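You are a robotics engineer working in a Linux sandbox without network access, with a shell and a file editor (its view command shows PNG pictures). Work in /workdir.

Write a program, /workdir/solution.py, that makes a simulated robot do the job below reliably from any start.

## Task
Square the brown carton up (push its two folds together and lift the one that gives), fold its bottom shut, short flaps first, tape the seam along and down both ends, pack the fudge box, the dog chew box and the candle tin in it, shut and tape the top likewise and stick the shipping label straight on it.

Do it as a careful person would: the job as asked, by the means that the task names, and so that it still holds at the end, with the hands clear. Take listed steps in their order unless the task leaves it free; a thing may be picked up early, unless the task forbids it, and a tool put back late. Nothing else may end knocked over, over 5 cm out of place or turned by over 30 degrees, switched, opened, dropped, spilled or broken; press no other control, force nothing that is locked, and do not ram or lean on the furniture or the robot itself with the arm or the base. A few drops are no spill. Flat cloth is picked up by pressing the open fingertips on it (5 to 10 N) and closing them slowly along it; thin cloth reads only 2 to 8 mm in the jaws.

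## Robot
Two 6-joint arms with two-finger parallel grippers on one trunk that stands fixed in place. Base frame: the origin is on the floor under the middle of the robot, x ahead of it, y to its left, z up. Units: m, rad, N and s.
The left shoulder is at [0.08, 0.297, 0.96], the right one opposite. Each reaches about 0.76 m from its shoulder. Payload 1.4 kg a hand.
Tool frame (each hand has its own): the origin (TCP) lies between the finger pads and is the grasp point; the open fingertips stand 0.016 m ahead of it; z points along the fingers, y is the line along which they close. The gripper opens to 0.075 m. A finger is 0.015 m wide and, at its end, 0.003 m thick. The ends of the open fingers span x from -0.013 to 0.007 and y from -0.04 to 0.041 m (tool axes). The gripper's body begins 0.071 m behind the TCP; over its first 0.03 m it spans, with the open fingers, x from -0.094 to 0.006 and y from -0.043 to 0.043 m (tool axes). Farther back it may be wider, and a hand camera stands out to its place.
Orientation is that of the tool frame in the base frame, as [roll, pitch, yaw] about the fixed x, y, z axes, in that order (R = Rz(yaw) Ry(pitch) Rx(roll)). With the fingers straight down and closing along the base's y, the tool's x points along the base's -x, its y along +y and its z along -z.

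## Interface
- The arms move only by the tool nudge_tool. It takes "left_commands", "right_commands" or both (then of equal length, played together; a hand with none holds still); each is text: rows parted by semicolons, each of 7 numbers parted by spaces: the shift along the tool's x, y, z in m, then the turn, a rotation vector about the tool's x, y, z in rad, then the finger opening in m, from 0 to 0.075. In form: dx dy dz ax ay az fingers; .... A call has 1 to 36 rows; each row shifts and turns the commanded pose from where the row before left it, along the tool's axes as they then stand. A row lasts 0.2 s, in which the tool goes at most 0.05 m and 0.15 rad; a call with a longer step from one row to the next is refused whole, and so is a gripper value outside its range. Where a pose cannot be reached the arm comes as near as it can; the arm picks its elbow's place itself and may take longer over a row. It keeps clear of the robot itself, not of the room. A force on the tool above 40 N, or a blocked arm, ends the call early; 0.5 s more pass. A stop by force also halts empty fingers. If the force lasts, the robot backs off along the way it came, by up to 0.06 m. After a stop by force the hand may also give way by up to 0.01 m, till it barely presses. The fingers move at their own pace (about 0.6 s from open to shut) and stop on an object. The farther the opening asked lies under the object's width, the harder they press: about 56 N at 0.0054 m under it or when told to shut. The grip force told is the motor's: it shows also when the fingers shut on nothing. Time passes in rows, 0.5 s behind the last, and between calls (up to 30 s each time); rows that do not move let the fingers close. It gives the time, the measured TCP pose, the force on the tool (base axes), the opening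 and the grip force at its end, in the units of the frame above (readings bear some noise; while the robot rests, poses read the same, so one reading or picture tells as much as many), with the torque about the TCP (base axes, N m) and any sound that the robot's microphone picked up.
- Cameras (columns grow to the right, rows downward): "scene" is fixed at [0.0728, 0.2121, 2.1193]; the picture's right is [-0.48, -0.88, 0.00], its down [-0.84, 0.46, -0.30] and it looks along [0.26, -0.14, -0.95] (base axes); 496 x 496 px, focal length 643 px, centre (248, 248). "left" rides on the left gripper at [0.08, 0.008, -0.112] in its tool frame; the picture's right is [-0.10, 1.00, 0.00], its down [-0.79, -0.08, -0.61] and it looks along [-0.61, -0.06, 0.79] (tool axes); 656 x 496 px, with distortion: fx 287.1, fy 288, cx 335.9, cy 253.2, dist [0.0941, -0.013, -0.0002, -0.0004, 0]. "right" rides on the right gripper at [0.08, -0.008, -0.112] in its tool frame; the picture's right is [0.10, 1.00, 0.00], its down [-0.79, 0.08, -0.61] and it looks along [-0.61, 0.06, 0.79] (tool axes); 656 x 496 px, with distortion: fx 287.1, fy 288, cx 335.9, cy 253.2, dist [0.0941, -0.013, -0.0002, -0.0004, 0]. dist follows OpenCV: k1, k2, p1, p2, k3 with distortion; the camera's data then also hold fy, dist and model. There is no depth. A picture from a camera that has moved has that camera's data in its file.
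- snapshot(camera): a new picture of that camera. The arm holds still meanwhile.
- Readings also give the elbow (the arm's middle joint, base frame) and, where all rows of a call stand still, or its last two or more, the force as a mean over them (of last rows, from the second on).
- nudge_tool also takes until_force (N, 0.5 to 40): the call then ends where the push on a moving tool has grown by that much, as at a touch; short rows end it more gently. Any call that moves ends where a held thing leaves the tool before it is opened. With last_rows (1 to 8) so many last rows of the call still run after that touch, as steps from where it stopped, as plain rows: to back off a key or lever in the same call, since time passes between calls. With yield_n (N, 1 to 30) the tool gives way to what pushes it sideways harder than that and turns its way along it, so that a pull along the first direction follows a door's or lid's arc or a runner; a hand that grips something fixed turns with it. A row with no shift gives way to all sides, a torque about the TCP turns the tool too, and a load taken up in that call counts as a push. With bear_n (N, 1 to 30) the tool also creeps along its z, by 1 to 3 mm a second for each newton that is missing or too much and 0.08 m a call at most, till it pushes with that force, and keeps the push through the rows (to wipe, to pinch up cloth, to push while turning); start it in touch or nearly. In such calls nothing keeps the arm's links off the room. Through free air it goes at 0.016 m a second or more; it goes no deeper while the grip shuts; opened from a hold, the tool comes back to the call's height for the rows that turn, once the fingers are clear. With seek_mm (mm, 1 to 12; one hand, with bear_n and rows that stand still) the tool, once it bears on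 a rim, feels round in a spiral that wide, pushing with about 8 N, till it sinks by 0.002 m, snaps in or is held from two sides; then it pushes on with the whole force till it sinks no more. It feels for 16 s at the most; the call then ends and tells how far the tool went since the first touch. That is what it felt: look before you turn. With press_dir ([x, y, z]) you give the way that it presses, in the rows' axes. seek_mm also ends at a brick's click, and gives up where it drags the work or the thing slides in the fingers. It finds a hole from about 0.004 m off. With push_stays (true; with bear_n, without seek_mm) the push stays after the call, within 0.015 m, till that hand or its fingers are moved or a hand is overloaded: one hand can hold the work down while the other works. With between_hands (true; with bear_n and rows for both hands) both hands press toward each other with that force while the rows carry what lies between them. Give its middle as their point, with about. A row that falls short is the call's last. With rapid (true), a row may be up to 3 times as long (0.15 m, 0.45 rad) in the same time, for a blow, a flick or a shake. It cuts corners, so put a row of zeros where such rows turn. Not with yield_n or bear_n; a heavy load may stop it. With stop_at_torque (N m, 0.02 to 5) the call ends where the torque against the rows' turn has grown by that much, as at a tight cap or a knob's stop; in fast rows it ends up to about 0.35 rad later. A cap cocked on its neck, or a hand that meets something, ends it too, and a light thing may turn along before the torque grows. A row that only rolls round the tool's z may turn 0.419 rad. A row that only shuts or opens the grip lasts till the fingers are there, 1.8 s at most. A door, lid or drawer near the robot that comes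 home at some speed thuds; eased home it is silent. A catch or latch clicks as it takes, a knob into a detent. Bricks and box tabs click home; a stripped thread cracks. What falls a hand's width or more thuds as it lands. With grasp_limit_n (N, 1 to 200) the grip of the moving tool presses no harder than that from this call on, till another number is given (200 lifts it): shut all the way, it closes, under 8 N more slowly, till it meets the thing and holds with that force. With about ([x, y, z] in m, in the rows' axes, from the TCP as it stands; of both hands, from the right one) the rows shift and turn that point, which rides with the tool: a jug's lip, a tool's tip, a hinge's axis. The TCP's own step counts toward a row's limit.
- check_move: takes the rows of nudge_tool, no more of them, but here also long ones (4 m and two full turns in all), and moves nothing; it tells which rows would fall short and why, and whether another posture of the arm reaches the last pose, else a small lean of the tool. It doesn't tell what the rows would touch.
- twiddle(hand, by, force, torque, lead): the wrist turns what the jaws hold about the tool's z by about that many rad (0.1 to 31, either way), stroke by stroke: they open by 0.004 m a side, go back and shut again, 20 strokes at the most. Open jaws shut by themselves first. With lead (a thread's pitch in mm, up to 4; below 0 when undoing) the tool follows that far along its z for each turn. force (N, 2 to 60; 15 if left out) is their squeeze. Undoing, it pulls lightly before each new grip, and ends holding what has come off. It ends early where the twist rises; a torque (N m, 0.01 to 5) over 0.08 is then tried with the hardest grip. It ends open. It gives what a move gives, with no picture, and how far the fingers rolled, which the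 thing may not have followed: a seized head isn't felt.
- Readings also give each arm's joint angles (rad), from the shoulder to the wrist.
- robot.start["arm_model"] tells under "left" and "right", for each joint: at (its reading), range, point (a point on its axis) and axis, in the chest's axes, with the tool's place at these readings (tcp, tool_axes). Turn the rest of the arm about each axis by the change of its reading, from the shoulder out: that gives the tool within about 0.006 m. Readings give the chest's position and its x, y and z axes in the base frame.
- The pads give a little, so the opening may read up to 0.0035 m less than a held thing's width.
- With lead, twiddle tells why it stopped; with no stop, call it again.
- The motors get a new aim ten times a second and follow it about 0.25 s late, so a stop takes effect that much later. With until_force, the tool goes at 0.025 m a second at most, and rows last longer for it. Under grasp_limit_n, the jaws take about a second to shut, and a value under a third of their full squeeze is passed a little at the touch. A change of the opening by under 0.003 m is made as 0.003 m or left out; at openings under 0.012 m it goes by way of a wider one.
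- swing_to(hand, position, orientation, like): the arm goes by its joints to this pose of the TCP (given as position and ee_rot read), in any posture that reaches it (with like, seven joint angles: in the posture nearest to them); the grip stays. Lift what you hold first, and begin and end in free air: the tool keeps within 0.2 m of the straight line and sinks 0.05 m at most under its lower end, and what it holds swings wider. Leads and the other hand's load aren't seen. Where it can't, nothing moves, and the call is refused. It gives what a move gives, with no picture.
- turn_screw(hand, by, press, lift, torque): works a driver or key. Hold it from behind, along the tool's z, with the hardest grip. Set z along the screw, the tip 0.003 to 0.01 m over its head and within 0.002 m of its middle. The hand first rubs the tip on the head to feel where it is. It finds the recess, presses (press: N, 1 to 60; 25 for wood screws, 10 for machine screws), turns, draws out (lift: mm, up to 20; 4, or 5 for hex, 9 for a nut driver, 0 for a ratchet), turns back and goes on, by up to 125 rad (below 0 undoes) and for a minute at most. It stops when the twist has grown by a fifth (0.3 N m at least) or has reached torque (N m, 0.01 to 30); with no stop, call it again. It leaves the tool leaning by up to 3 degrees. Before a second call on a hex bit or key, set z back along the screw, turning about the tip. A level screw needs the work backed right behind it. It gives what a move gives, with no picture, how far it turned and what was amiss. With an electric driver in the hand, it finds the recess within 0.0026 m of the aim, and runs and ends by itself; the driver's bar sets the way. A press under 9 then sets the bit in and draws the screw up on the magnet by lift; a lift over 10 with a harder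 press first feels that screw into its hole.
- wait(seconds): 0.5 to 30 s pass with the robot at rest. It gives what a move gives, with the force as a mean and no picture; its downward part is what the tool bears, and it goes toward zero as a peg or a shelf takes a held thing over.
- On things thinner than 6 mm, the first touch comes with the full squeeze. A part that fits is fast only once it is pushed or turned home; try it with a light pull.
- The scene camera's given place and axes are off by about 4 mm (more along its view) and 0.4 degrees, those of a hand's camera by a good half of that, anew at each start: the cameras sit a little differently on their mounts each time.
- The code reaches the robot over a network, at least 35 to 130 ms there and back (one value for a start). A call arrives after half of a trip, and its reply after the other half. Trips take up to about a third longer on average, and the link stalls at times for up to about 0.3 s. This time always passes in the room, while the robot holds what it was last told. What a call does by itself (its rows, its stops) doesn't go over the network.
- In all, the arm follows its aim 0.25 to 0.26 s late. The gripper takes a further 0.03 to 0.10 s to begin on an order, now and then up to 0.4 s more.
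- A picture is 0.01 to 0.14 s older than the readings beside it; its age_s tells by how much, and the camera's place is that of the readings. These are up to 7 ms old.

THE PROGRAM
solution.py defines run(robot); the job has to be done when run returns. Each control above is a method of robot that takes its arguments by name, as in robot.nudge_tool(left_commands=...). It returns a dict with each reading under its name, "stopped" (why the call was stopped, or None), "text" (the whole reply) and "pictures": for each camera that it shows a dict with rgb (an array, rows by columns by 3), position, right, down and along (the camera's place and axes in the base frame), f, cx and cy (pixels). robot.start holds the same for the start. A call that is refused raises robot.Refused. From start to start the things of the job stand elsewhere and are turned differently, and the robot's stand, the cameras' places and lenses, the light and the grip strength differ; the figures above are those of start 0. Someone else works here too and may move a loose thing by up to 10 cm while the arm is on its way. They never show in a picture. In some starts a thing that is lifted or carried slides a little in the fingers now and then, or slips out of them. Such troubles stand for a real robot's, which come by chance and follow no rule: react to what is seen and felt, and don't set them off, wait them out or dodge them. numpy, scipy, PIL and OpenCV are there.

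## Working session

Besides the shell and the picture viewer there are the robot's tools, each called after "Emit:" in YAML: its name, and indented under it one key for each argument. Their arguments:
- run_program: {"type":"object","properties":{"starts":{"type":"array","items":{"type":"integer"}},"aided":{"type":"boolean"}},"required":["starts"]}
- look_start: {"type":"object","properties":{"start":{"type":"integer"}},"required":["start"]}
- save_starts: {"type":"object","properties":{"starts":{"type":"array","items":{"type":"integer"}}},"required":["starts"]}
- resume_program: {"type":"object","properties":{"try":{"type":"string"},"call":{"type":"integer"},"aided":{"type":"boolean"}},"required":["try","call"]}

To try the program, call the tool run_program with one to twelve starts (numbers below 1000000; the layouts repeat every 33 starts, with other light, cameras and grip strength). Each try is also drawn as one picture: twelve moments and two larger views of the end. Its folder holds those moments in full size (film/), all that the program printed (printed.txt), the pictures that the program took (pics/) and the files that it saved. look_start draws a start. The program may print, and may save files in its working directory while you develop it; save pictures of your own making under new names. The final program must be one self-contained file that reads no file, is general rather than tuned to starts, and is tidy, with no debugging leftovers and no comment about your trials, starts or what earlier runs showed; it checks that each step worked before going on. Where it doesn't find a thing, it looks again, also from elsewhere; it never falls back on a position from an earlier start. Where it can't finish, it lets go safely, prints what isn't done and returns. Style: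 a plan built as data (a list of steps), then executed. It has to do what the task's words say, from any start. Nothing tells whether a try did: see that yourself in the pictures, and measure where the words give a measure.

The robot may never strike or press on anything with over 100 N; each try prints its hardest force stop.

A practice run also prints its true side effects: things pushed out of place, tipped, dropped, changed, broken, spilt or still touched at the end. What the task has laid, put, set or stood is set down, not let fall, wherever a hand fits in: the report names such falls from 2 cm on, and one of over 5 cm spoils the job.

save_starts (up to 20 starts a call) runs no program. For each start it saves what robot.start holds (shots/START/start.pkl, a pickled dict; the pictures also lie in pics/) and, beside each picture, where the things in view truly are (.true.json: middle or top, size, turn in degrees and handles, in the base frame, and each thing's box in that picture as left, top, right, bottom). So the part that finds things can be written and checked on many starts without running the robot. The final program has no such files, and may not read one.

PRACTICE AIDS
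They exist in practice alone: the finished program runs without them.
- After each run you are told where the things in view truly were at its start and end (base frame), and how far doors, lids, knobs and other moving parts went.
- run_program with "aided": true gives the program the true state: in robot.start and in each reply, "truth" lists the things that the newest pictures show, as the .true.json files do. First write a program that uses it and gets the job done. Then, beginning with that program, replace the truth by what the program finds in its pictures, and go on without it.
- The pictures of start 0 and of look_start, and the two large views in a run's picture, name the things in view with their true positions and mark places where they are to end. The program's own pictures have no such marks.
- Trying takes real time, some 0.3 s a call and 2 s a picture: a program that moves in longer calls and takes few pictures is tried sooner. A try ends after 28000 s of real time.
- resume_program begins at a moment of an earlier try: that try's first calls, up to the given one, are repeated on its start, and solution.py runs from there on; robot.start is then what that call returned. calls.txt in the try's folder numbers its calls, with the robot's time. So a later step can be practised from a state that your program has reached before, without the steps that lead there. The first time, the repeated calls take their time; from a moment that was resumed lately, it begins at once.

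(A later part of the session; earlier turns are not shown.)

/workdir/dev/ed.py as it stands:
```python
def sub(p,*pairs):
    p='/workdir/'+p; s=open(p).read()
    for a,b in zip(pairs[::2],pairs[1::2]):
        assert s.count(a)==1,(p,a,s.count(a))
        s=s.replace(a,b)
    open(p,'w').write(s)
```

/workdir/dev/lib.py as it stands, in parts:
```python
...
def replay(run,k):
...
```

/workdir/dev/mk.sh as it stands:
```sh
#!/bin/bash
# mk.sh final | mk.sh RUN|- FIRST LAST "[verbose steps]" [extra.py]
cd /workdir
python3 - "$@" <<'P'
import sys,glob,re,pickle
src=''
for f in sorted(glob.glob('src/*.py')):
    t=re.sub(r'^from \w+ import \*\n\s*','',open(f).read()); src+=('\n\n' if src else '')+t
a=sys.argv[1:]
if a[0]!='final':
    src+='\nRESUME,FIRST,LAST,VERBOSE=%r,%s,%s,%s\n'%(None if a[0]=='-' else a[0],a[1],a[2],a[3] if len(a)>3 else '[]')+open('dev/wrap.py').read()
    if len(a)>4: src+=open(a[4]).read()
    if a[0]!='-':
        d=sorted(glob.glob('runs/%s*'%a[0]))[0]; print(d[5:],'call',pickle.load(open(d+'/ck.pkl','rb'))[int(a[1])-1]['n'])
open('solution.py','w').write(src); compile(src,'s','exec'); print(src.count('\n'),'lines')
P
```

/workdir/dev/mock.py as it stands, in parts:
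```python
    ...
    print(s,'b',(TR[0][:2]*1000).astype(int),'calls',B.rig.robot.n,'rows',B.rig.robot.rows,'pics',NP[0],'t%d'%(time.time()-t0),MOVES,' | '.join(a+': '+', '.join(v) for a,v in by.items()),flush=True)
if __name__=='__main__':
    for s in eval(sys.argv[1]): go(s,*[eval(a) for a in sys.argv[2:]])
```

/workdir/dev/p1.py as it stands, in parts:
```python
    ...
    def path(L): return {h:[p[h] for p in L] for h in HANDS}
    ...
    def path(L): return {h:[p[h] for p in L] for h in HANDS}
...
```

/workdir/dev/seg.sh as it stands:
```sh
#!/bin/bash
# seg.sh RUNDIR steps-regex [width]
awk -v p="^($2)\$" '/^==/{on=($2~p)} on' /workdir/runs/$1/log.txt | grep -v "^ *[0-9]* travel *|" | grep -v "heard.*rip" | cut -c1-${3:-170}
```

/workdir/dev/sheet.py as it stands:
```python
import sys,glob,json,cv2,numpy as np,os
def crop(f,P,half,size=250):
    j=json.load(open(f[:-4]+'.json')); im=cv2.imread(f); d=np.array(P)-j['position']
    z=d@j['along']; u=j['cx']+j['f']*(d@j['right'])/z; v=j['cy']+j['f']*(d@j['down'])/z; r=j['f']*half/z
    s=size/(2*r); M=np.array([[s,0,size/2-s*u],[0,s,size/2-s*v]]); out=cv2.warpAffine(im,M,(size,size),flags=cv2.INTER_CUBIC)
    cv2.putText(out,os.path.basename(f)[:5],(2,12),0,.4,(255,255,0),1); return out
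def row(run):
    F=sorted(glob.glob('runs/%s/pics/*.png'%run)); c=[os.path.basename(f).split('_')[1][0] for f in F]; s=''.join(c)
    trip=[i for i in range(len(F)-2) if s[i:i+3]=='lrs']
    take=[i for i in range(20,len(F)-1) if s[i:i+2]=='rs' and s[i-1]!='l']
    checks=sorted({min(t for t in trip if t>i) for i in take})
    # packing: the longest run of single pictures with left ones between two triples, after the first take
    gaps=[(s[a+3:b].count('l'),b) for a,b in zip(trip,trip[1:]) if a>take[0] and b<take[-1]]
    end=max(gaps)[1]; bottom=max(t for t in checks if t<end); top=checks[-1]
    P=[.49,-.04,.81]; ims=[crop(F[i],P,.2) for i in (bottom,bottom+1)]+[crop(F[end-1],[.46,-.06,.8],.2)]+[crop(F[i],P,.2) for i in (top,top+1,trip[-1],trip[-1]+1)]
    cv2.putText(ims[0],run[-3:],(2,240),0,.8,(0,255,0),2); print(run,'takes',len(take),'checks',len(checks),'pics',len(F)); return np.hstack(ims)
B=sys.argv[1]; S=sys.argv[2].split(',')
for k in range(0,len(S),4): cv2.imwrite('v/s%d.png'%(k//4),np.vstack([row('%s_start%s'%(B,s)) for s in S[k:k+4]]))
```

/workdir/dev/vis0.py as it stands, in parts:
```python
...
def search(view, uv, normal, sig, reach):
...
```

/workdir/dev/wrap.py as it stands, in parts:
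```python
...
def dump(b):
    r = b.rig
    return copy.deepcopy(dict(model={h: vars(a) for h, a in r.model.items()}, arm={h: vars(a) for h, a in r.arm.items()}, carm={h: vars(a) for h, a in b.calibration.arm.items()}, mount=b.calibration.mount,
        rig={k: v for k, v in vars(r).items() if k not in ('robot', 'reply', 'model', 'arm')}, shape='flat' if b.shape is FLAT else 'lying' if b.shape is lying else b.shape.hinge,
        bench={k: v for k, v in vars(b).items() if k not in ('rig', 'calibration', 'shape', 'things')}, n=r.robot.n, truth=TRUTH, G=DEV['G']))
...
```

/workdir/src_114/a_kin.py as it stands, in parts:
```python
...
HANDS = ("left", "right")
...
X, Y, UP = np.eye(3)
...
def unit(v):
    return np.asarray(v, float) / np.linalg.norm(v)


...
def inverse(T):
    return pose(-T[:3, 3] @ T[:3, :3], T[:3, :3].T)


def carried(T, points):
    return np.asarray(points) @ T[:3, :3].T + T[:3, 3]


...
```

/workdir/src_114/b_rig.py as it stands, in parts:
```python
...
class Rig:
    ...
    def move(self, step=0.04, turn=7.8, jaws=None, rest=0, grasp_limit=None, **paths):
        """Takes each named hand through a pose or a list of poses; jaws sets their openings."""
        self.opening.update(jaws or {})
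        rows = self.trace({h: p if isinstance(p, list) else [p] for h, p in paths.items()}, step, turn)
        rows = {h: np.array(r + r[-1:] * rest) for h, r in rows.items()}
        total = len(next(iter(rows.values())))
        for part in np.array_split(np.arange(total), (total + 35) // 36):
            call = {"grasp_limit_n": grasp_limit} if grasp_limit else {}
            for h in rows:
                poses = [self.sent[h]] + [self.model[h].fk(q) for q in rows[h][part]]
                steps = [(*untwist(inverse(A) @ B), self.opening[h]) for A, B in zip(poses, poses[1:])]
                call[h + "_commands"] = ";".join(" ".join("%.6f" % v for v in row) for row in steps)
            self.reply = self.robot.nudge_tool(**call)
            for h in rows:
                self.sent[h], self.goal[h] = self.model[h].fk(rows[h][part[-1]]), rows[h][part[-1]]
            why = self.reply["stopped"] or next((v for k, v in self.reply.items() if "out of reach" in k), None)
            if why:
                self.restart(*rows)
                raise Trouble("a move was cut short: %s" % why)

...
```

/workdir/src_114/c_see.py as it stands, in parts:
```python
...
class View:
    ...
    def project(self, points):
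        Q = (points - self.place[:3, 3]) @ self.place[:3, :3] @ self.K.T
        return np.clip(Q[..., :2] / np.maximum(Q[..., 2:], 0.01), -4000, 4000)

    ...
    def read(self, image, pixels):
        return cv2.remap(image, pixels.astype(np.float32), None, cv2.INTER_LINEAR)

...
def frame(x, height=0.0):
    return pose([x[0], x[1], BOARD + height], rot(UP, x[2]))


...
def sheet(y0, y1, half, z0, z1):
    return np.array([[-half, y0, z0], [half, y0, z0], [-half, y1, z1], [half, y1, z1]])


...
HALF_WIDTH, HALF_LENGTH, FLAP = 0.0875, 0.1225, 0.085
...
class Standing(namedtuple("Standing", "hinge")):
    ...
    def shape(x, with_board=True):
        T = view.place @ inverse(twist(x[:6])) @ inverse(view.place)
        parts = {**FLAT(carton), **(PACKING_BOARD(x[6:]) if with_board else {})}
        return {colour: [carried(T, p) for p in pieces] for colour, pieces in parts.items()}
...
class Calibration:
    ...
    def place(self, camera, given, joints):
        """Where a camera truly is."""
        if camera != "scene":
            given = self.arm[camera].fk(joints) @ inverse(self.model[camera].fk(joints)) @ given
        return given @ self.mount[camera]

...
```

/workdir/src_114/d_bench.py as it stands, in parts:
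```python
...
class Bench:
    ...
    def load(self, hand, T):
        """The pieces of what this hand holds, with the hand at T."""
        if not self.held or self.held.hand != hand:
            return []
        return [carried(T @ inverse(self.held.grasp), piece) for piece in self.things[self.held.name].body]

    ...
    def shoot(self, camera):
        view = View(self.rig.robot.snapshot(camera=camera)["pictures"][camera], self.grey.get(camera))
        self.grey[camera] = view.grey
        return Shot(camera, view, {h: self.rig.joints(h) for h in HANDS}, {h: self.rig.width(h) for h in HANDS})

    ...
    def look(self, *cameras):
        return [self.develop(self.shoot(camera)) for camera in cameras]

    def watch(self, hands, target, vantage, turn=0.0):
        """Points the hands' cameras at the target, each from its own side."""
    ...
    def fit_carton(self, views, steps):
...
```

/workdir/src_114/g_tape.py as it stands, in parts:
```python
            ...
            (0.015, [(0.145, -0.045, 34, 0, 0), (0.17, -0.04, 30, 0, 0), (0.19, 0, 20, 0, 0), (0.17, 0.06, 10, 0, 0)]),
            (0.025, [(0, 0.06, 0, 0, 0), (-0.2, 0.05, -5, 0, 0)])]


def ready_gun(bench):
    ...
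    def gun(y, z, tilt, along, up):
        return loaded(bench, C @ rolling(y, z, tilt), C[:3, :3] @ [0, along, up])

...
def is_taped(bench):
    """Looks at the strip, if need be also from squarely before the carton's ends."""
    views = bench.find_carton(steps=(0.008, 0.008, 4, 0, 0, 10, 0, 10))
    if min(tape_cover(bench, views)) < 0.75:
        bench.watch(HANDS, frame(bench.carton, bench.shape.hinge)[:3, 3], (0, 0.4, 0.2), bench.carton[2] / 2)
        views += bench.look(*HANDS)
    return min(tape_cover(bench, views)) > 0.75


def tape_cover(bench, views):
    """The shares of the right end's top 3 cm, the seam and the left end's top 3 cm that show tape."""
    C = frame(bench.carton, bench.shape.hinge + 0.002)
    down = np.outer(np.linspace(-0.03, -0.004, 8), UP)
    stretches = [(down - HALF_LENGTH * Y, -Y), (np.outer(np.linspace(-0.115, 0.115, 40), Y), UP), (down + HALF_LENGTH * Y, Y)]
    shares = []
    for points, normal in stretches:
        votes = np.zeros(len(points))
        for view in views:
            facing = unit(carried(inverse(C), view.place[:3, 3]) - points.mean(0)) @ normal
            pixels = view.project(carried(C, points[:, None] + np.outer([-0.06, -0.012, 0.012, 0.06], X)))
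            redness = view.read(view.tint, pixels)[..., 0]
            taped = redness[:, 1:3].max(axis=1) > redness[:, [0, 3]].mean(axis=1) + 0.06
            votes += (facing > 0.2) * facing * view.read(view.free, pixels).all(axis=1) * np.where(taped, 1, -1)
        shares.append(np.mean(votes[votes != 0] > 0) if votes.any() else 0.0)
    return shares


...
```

View /workdir/v/a.png

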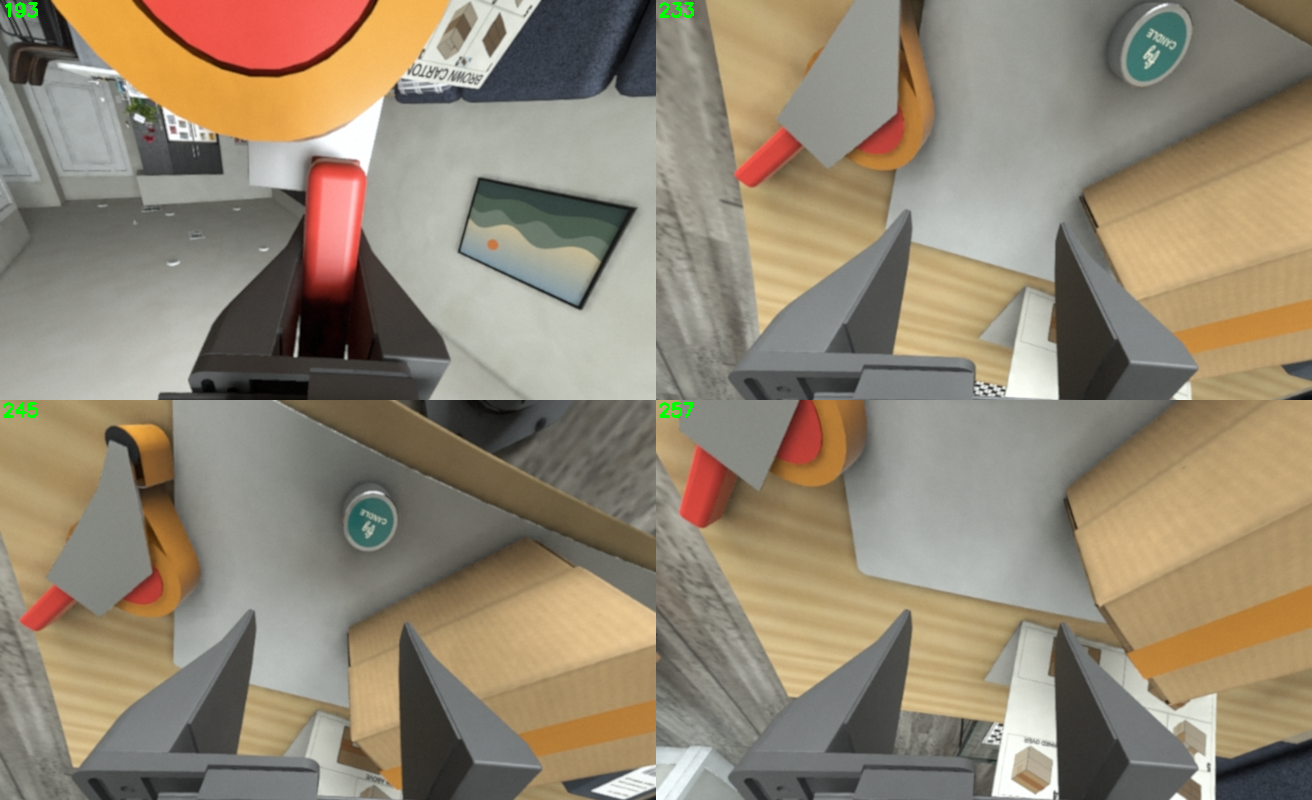

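```bash
cd /workdir; sed -i 's/size=250/size=190/; s/range(0,len(S),4)/range(0,len(S),6)/; s/k\/\/4/k\/\/6/; s/S\[k:k+4\]/S[k:k+6]/; s/(2,240)/(2,184)/' dev/sheet.py; python3 - <<'E'
s=open('/workdir/dev/sheet.py').read()
s=s.replace("+[crop(F[end-1],[.46,-.06,.8],.2)]","+[whole(F[max(i for i in range(end) if c[i]=='l')]),whole(F[end-1])]").replace("def row(run):","def whole(f): return cv2.resize(cv2.imread(f)[:300,178:478],(190,190),interpolation=cv2.INTER_AREA)\ndef row(run):")
open('/workdir/dev/sheet.py','w').write(s)
E
python3 dev/sheet.py 114 217,218,219,220,221,222,223,224,225,226,229 | tr '\n' ';'
```

```text
114_start217 takes 3 checks 3 pics 124;114_start218 takes 2 checks 2 pics 102;114_start219 takes 2 checks 2 pics 104;114_start220 takes 2 checks 2 pics 108;114_start221 takes 2 checks 2 pics 108;114_start222 takes 2 checks 2 pics 115;114_start223 takes 2 checks 2 pics 99;114_start224 takes 2 checks 2 pics 108;114_start225 takes 2 checks 2 pics 110;114_start226 takes 2 checks 2 pics 101;114_start229 takes 2 checks 2 pics 114;
```

View /workdir/v/s0.png

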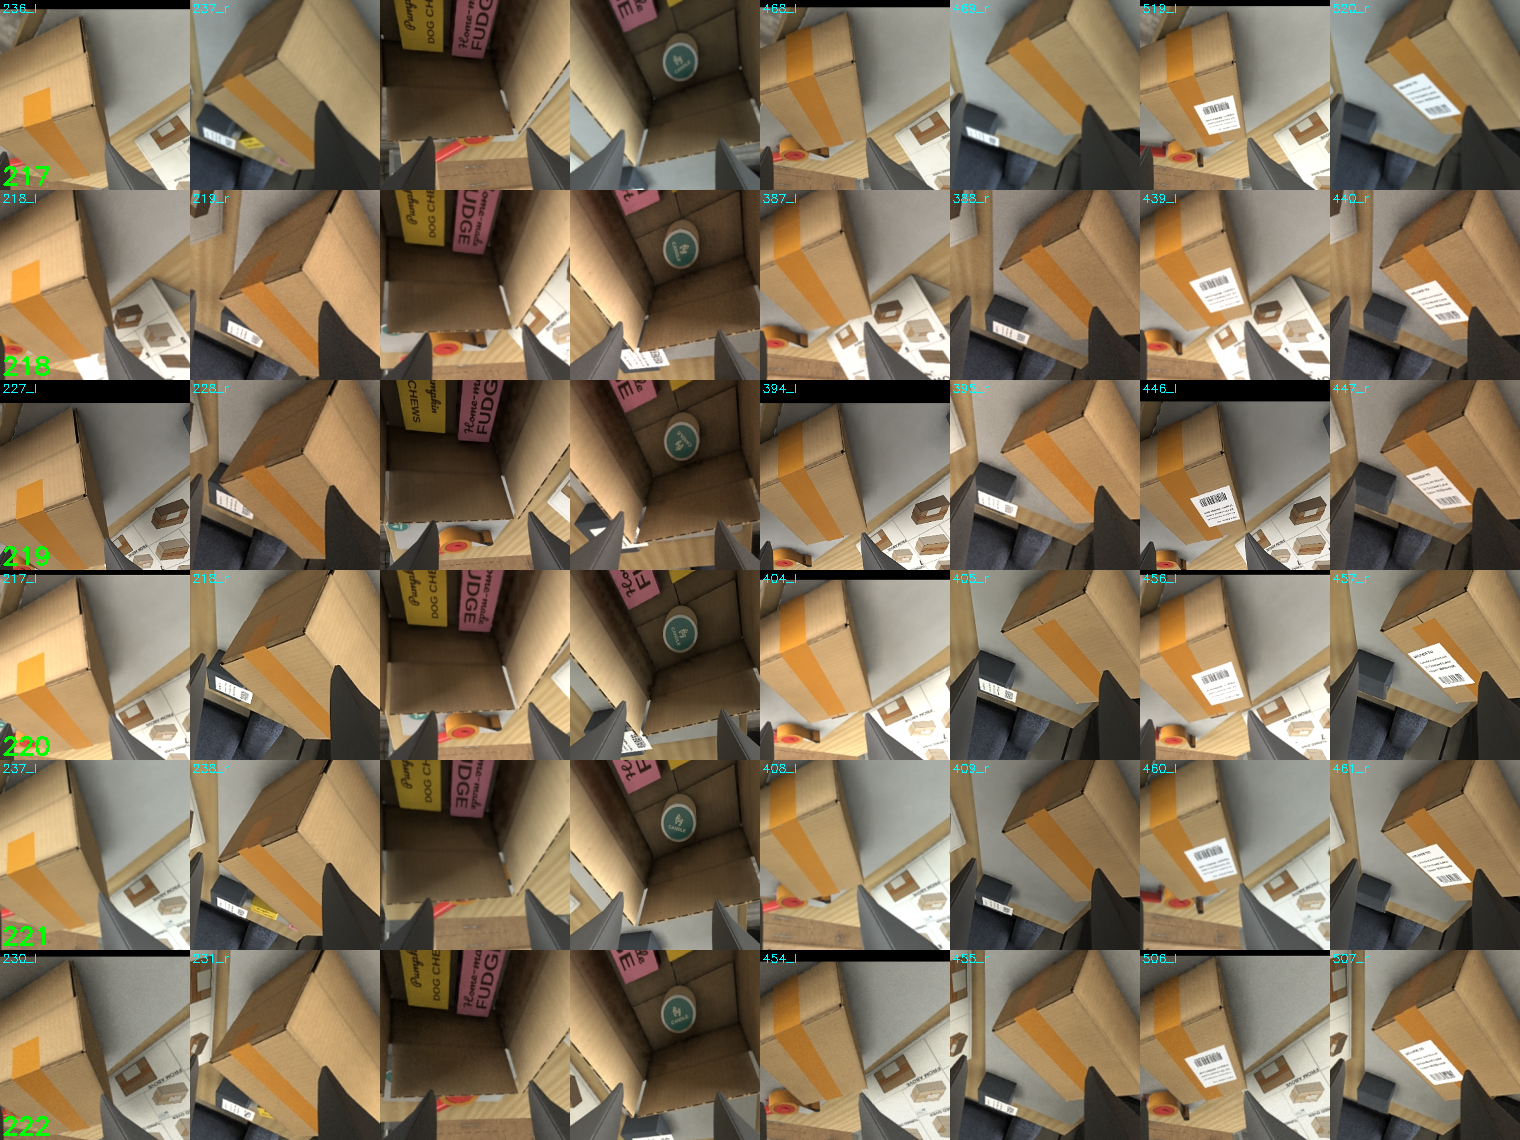

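View /workdir/v/s1.png

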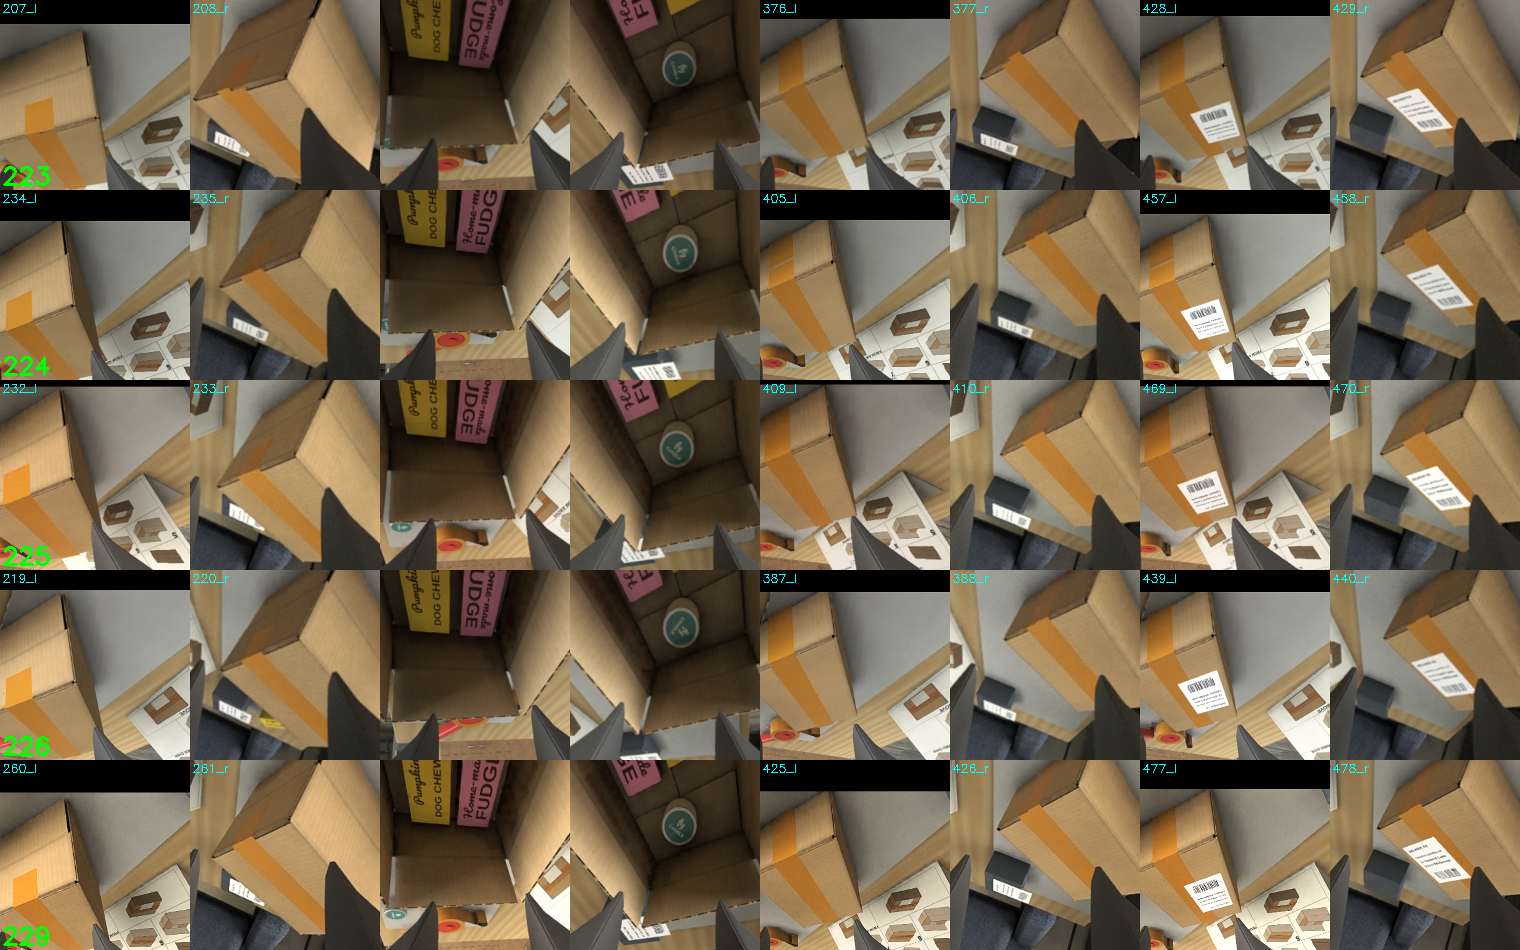

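```bash
cd /workdir; python3 - <<'E'
import glob,cv2,numpy as np,sys
sys.argv=['x','114',''];src=open('dev/sheet.py').read().split('B=sys.argv')[0]; exec(src)
g=lambda s,n:glob.glob('runs/114_start%s/pics/%s_*.png'%(s,n))[0]
ims=[crop(g(220,405),[.44,-.12,.84],.11,380),crop(g(220,406),[.486,-.034,.85],.19,380),crop(g(220,458),[.486,-.034,.85],.19,380)]
F=sorted(glob.glob('runs/114_start217/pics/*_scene.png')); print([f[-13:-10] for f in F])
ims.append(crop([f for f in F if int(f[-13:-10])>405][0],[.515,-.046,.85],.19,380))
cv2.imwrite('v/a.png',np.hstack(ims))
E
sed -n '320,362p' runs/114_start220/calls.txt | sed 's/nudge_tool/n/; s/snapshot/P/' | tr '\n' ';'
```

```text
['000', '005', '038', '072', '076', '108', '122', '132', '153', '162', '172', '191', '202', '238', '247', '261', '315', '334', '342', '351', '359', '369', '404', '414', '418', '426', '436', '470', '521']
```

View /workdir/v/a.png

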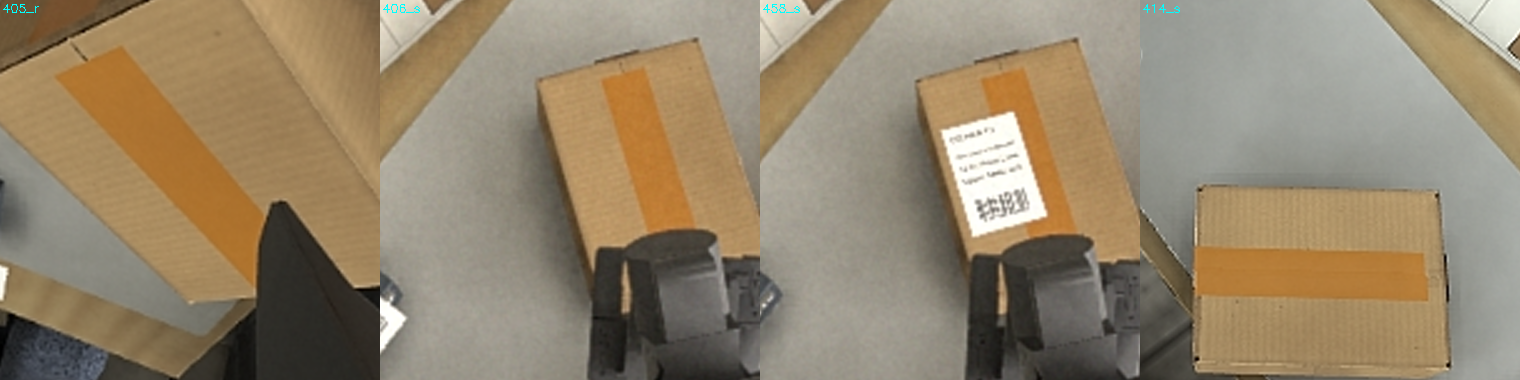

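```bash
cd /workdir
cat dev/t72.py | head -30; dev/seg.sh 112_start200 "19" 150 | sed -n '10,24p;36,48p'
```

```text
import re,glob,sys
for d in sorted(sum([glob.glob('/workdir/runs/%s_*'%n) for n in sys.argv[1:]],[])):
    out=[]; cur=[]
    for l in list(open(d+'/log.txt'))+['==']:
        m=re.search(r'roll_s.*true\((-?\d+),(-?\d+),(-?\d+) th(-?\d+)\) mine\((-?\d+),(-?\d+),(-?\d+)',l)
        if m: cur.append([int(v) for v in m.groups()])
        elif cur and (l.startswith('==') or '#' in l):
            pts=[cur[0],cur[1],cur[len(cur)//2],cur[-7],cur[-4]] if len(cur)>10 else cur
            out.append(' '.join('%d/%d'%(p[0],p[4]) for p in pts)); cur=[]
    print(d[14:].replace('_start',':'),' | '.join(out))
   335 take_g G[439,-416,903 y52 t4] |r e-5,-2,-17 w22 z886
   336 take_g G[481,-399,1062 y53 t93] |r e-1,-3,-29 w22 z1121
  take_gun -2,1,7,2,-29,7 s0.76
   339 roll_s true(-4,-172,-40 th-19) mine(0,-171,-36 th-20) |r e1,-4,-26 w22 z990
   340 roll_s true(-1,-142,-44 th-19) mine(4,-137,-39 th-20) |r e28,-26,-17 w22 z988
   341 roll_s true(0,-143,-35 th-18) mine(5,-136,-29 th-20) |r e29,-25,-22 w22 z998
   342 roll_s true(3,-143,-20 th-16) mine(6,-136,-14 th-18) |r e29,-25,-20 w22 z1016
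   343 roll_s true(3,-142,-8 th-15) mine(6,-136,-3 th-17) |r e30,-25,-19 w22 z1029
   344 roll_s true(-4,-79,18 th-25) mine(-3,-79,21 th-25) |r e8,-7,-19 w22 z1038
   345 roll_s true(-3,-92,11 th-2) mine(-1,-92,14 th-3) |r e-5,3,-3 w22 z1061
   346 roll_s true(-4,-63,12 th7) mine(3,-62,15 th6) |r e5,-3,1 w22 z1067
   347 roll_s true(-4,-63,12 th7) mine(3,-61,16 th6) |l e0,-2,3 w55 z898
   348 roll_s true(-5,-64,11 th7) mine(3,-61,15 th6) |l e36,-36,69 w0 z855
   349 roll_s true(4,73,13 th40) mine(7,81,17 th37) |l e35,-37,69 w0 z854 |r e6,-2,5 w22 z1044
   350 roll_s true(-3,96,13 th47) mine(0,104,16 th45) |l e35,-37,69 w0 z855 |r e5,-4,1 w22 z1030
   361 put_ba G[447,-411,912 y52 t1] |r e-7,-4,-14 w22 z894
   362 travel G[450,-413,815 y52 t1] |r e-7,-5,-11 w22 z796
   363 set_do G[448,-413,779 y52 t2] |r e3,-1,2 w22 z760
   364 set_do G[448,-413,777 y52 t0] |r e3,-1,2 w55 z760
   365 set_do |r e1,2,-4 w55 z841
  #44 tap 447,-416,51 s0.83 d0.2 err 0,-10,0
  #45 carton 434,-109,52,92,95,105,95,98 s0.60 d0.4 err 3,-8,0,0,5,14,5,8
  tape_cover [1. 1. 1.]
  tape_cover [1. 1. 1.]
   371 END t726 cpu2
```

```bash
cd /workdir/dev; cat > t78.py <<'E'
from lib import *
import re
def profile(b,views):
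    C=frame(b.carton,b.shape.hinge+.002); down=np.outer(np.linspace(-0.03,-0.004,8),UP); out=[]
    for points,normal in [(down-HALF_LENGTH*Y,-Y),(np.outer(np.linspace(-.115,.115,40),Y),UP),(down[::-1]+HALF_LENGTH*Y,Y)]:
        votes=np.zeros(len(points))
        for view in views:
            facing=unit(carried(inverse(C),view.place[:3,3])-points.mean(0))@normal
            pixels=view.project(carried(C,points[:,None]+np.outer([-.06,-.012,.012,.06],X))); red=view.read(view.tint,pixels)[...,0]
            taped=red[:,1:3].max(axis=1)>red[:,[0,3]].mean(axis=1)+.06
            votes+=(facing>.2)*facing*view.read(view.free,pixels).all(axis=1)*np.where(taped,1,-1)
        out.append(''.join('#' if v>0 else '.' if v<0 else '?' for v in votes))
    return out
if __name__=='__main__':
  res=[]
  for D in sorted(sum([glob.glob('/workdir/runs/%s_*'%n) for n in sys.argv[1:]],[])):
    run=D.split('/')[-1]; cur=[]
    try: lines=list(open(D+'/log.txt'))
    except: continue
    for l in lines:
        m=re.search(r'roll_s.*true\((-?\d+),(-?\d+),(-?\d+) th(-?\d+)\) mine\((-?\d+),(-?\d+),(-?\d+)',l)
        if m: cur.append([int(v) for v in m.groups()]+['|l' in l])
        m=re.search(r'#(\d+) carton',l)
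        if m and cur:
            try:
                b,V,L=replay(run,int(m.group(1))); b.fit_carton(V,(0.008,0.008,4,0,0,10,0,10)); P=profile(b,V)
            except Exception as e: P=['err',repr(e)[:30],'']
            k=next((i for i,c in enumerate(cur) if c[-1]),len(cur)); res.append((run,int(m.group(1)),P,cur[:k])); cur=[]
  pickle.dump(res,open('/tmp/prof_%s.pkl'%sys.argv[1],'wb'))
E
(python3 t78.py 110 112 & python3 t78.py 111 105; wait); python3 - <<'E'
import pickle
R=pickle.load(open('/tmp/prof_110.pkl','rb'))+pickle.load(open('/tmp/prof_111.pkl','rb')); good=0; ys=[]
for run,k,P,cur in R:
    s=' '.join('%d,%d'%(c[1],c[2]) for c in cur[-4:])
    if '.' in ''.join(P) or 'err' in P: print(run.replace('_start',':'),k,' '.join(P),s)
    else: good+=1; ys.append((cur[-3][1],cur[-3][2],cur[-2][1]))
print(good,'of',len(R),'clean'); print(sorted(ys))
E
```

```text
110:155 26 ######## ######################################## ######.. -137,-1 -82,20 -92,13 -60,14
112:177 47 #######. ..###################################### ######## -140,-10 -78,20 -86,12 -62,12
105:107 42 ######## ######################################## ##...... -143,-8 -83,19 -95,11 -60,11
105:115 46 ######## ######################################## #######. -143,-3 -75,17 -90,11 -52,11
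85 of 89 clean
[(-126, 12, -90), (-122, 12, -88), (-101, 15, -90), (-96, 16, -91), (-91, 13, -97), (-91, 15, -98), (-91, 17, -91), (-90, 18, -97), (-89, 16, -97), (-87, 11, -94), (-87, 18, -94), (-86, 14, -97), (-86, 17, -93), (-86, 18, -88), (-85, 16, -98), (-85, 16, -96), (-85, 17, -91), (-85, 18, -88), (-84, 15, -93), (-84, 20, -92), (-83, 16, -95), (-83, 17, -94), (-83, 17, -92), (-83, 18, -87), (-83, 21, -89), (-82, 14, -91), (-82, 17, -91), (-82, 17, -91), (-82, 18, -90), (-82, 19, -89), (-82, 20, -90), (-81, 15, -93), (-81, 18, -93), (-81, 18, -85), (-80, 14, -94), (-80, 15, -96), (-80, 16, -94), (-80, 18, -91), (-80, 19, -91), (-80, 19, -88), (-79, 12, -97), (-79, 15, -96), (-79, 16, -93), (-79, 16, -93), (-79, 18, -92), (-79, 19, -88), (-79, 20, -102), (-79, 20, -89), (-78, 17, -89), (-78, 18, -90), (-78, 19, -90), (-78, 20, -90), (-78, 22, -91), (-77, 16, -91), (-77, 17, -87), (-77, 18, -88), (-77, 19, -90), (-77, 20, -91), (-77, 20, -88), (-77, 21, -92), (-77, 24, -92), (-76, 17, -87), (-76, 19, -92), (-76, 22, -93), (-75, 17, -95), (-75, 18, -95), (-75, 18, -91), (-75, 20, -88), (-75, 21, -90), (-75, 21, -87), (-74, 13, -95), (-74, 15, -89), (-74, 16, -93), (-74, 18, -88), (-74, 20, -86), (-73, 24, -92), (-72, 16, -91), (-72, 16, -89), (-72, 19, -87), (-72, 22, -89), (-72, 22, -87), (-71, 14, -89), (-71, 15, -90), (-70, 14, -89), (-70, 14, -89)]
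```

```bash
cd /workdir; python3 - <<'E'
import sys; sys.path.insert(0,'dev')
from ed import sub
sub('src/g_tape.py','''    if min(tape_cover(bench, views)) < 0.75:
        bench.watch(HANDS, frame(bench.carton, bench.shape.hinge)[:3, 3], (0, 0.4, 0.2), bench.carton[2] / 2)
        views += bench.look(*HANDS)
    return min(tape_cover(bench, views)) > 0.75''','''    if np.all(tape_cover(bench, views) > WELL_TAPED):
        return True
    bench.watch(HANDS, frame(bench.carton, bench.shape.hinge)[:3, 3], (0, 0.4, 0.2), bench.carton[2] / 2)
    return np.all(tape_cover(bench, views + bench.look(*HANDS)) > WELL_TAPED)''',
'np.linspace(-0.115, 0.115, 40)','np.linspace(-0.116, 0.116, 80)',
'''(-0.2, 0.05, -5, 0, 0)])]
''','''(-0.2, 0.05, -5, 0, 0)])]
WELL_TAPED = np.array([0.75, 0.98, 0.75])
''')
E
cd dev; sed -i 's/np.linspace(-.115,.115,40)/np.linspace(-.116,.116,80)/' t78.py; (python3 t78.py 110 112 & python3 t78.py 111 105; wait); python3 - <<'E'
import pickle
R=pickle.load(open('/tmp/prof_110.pkl','rb'))+pickle.load(open('/tmp/prof_111.pkl','rb'))
for run,k,P,cur in R:
    if '.' in P[1]: print(run,k,P[1])
print(len(R),'unseen max',max(P[1].count('?') for _,_,P,_ in R), 'unseen in first/last 6:',sum('?' in P[1][:6] for _,_,P,_ in R),sum('?' in P[1][-6:] for _,_,P,_ in R))
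E
grep -n "RESUME" -B1 -A12 wrap.py | sed -n 1,60p | cut -c1-230
```

```text
112_start177 47 ....############################################################################
89 unseen max 0 unseen in first/last 6: 0 0
113-def _init(b, robot):
114:    if RESUME:
115-        s0 = pickle.load(open('/workdir/shots/0/start.pkl', 'rb')); robot.start['arm_model'] = s0['arm_model']; robot.start['chest position'] = s0['chest position']
116-    _Bench(b, robot); DEV['B'] = b
117-    for t in robot.start.get('truth') or []: TRUTH[t['name']] = t
118:    if RESUME: restore(b, pickle.load(open(sorted(glob.glob('/workdir/runs/%s*/ck.pkl' % RESUME), key=len)[0], 'rb'))[FIRST - 1])
119-Bench.__init__ = _init
120-class Done(Exception): pass
121-def perform(b, step):
122-    k = DEV['k'] = DEV.get('k', -1) + 1; DEV['step'] = k
123-    if k < FIRST: return None
124-    if k > LAST: raise Done()
125-    t0 = time.process_time(); log('== %d %s' % (k, step.words)); out = _perform(b, step)
126-    log(state(b, 'END t%.0f cpu%.0f' % (b.rig.reply['clock'], time.process_time() - t0)))
127-    CK[k] = dump(b); pickle.dump(CK, open('ck.pkl', 'wb')); return out
128-def run(robot):
129-    try: _run(Proxy(robot))
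130-    except Done: pass
```

```bash
cd /workdir; grep -n "^def restore" -A10 dev/wrap.py | cut -c1-260; dev/mk.sh - 0 9 "['all']"
```

```text
26:def restore(b, d):
27-    def arms(D):
28-        out = {h: Arm.__new__(Arm) for h in D}
29-        for h in D: vars(out[h]).update(D[h], low=b.rig.model[h].low, high=b.rig.model[h].high)
30-        return out
31-    b.rig.model, b.rig.arm = arms(d['model']), arms(d['arm']); b.calibration = Calibration(b.rig.model); b.calibration.arm = arms(d['carm']); b.calibration.mount = d['mount']
32-    vars(b.rig).update(d['rig']); vars(b).update(copy.deepcopy(d['bench'])); b.way_back = []; b.things = dict(THINGS); b.homes = b.homes or ({GUN: b.gun_home} if getattr(b, 'gun_home', None) is not None else {}); b.shape = {'flat': FLAT, 'lying': lying}.get
33-    b.rig.robot.n = d['n']; TRUTH.update(d['truth']); DEV['G'] = d['G']
34-def mapped(p, h):
35-    return np.r_[carried(DEV['G'], p)[:2], h + heading_of(DEV['G'][:3, 0])]
36-def true_carton(shape):
1992 lines
```

Emit:
run_program:
  starts: [227]
  aided: true

```text
start 227: the program ran to its end; ended at 402 s after 213 calls; force stops 0; side effects: none; picture: runs/115_start227/film.png
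truly, at the start (base frame, m): brown carton middle [0.428, 0.06, 0.75], turned -89.0 degrees; fudge box middle [0.295, 0.209, 0.766], turned 3.0 degrees; brown carton inside top [0.384, 0.059, 0.836], turned -89.0 degrees; dog chew box middle [0.402, 0.304, 0.768], turned -91.0 degrees; candle tin middle [0.327, -0.293, 0.768], turned -89.0 degrees; shipping label middle [0.541, 0.328, 0.823], turned -89.0 degrees; brown carton back bottom flap middle [0.339, -0.112, 0.76], turned to 0.0 degrees (shut 90.0, open 0.0); brown carton front bottom flap middle [0.335, 0.057, 0.75], turned to 0.0 degrees (shut 90.0, open 0.0); brown carton left bottom flap middle [0.338, 0.093, 0.757], turned to 0.0 degrees (shut 90.0, open 0.0); brown carton back wall middle [0.433, -0.11, 0.76], turned to 178.0 degrees (shut 90.0, open 0.0); brown carton left wall middle [0.427, 0.095, 0.757], turned to 2.0 degrees (shut 90.0, open 0.0); grey packing board middle [0.456, -0.024, 0.744], turned -89.0 degrees; label feeder middle [0.567, 0.329, 0.785], turned -89.0 degrees; brown carton left top flap middle [0.517, 0.097, 0.757], turned to 0.0 degrees (shut 90.0, open 0.0); brown carton back top flap middle [0.527, -0.108, 0.76], turned to 0.0 degrees (shut 90.0, open 0.0); brown carton front top flap middle [0.522, 0.062, 0.75], turned to 0.0 degrees (shut 90.0, open 0.0)
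truly, at the end (base frame, m): brown carton middle [0.388, -0.184, 0.884], turned -34.0 degrees; fudge box middle [0.308, 0.326, 0.766], turned -87.0 degrees; brown carton inside top [0.436, -0.112, 0.929], turned -34.0 degrees; dog chew box middle [0.405, 0.351, 0.768], turned -91.0 degrees; candle tin middle [0.327, -0.293, 0.768], turned -89.0 degrees; shipping label middle [0.541, 0.328, 0.823], turned -89.0 degrees; brown carton left bottom flap middle [0.371, -0.068, 0.931], turned to 90.0 degrees (shut 90.0, open 0.0); brown carton left wall middle [0.336, -0.043, 0.884], turned to 89.9 degrees (shut 90.0, open 0.0); brown carton right bottom flap middle [0.502, -0.156, 0.931], turned to 90.0 degrees (shut 90.0, open 0.0); brown carton back bottom flap middle [0.461, -0.075, 0.935], turned to 90.3 degrees (shut 90.0, open 0.0); brown carton front bottom flap middle [0.412, -0.148, 0.935], turned to 90.2 degrees (shut 90.0, open 0.0); brown carton right wall middle [0.538, -0.18, 0.884], turned to 89.9 degrees (shut 90.0, open 0.0); brown carton back wall middle [0.485, -0.04, 0.884], turned to 90.1 degrees (shut 90.0, open 0.0); brown carton left top flap middle [0.336, -0.043, 0.795], turned to 0.0 degrees (shut 90.0, open 0.0); red tape gun middle [0.446, -0.403, 0.777], turned 53.0 degrees; brown carton right top flap middle [0.537, -0.18, 0.795], turned to -0.0 degrees (shut 90.0, open 0.0)
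truly, parts that move: brown carton back bottom flap turns from 90 (shut) to 0 (open) degrees: 0 at the start, -7.4 to 90.3 on the way, 90.3 at the end; brown carton front bottom flap turns from 90 (shut) to 0 (open) degrees: 0 at the start, -0.2 to 90.3 on the way, 90.2 at the end; brown carton left bottom flap turns from 90 (shut) to 0 (open) degrees: 0 at the start, 0 to 113.1 on the way, 90 at the end; brown carton back wall turns from 90 (shut) to 0 (open) degrees: 178 at the start, 45 to 178 on the way, 90.1 at the end; brown carton left wall turns from 90 (shut) to 0 (open) degrees: 2 at the start, 2 to 135 on the way, 89.9 at the end; brown carton left top flap turns from 90 (shut) to 0 (open) degrees: 0 at the start, 0 to 0 on the way, 0 at the end; brown carton back top flap turns from 90 (shut) to 0 (open) degrees: 0 at the start, 0 to 4.2 on the way, 0.3 at the end; brown carton front top flap turns from 90 (shut) to 0 (open) degrees: 0 at the start, -10.6 to 0.8 on the way, 0.5 at the end
```

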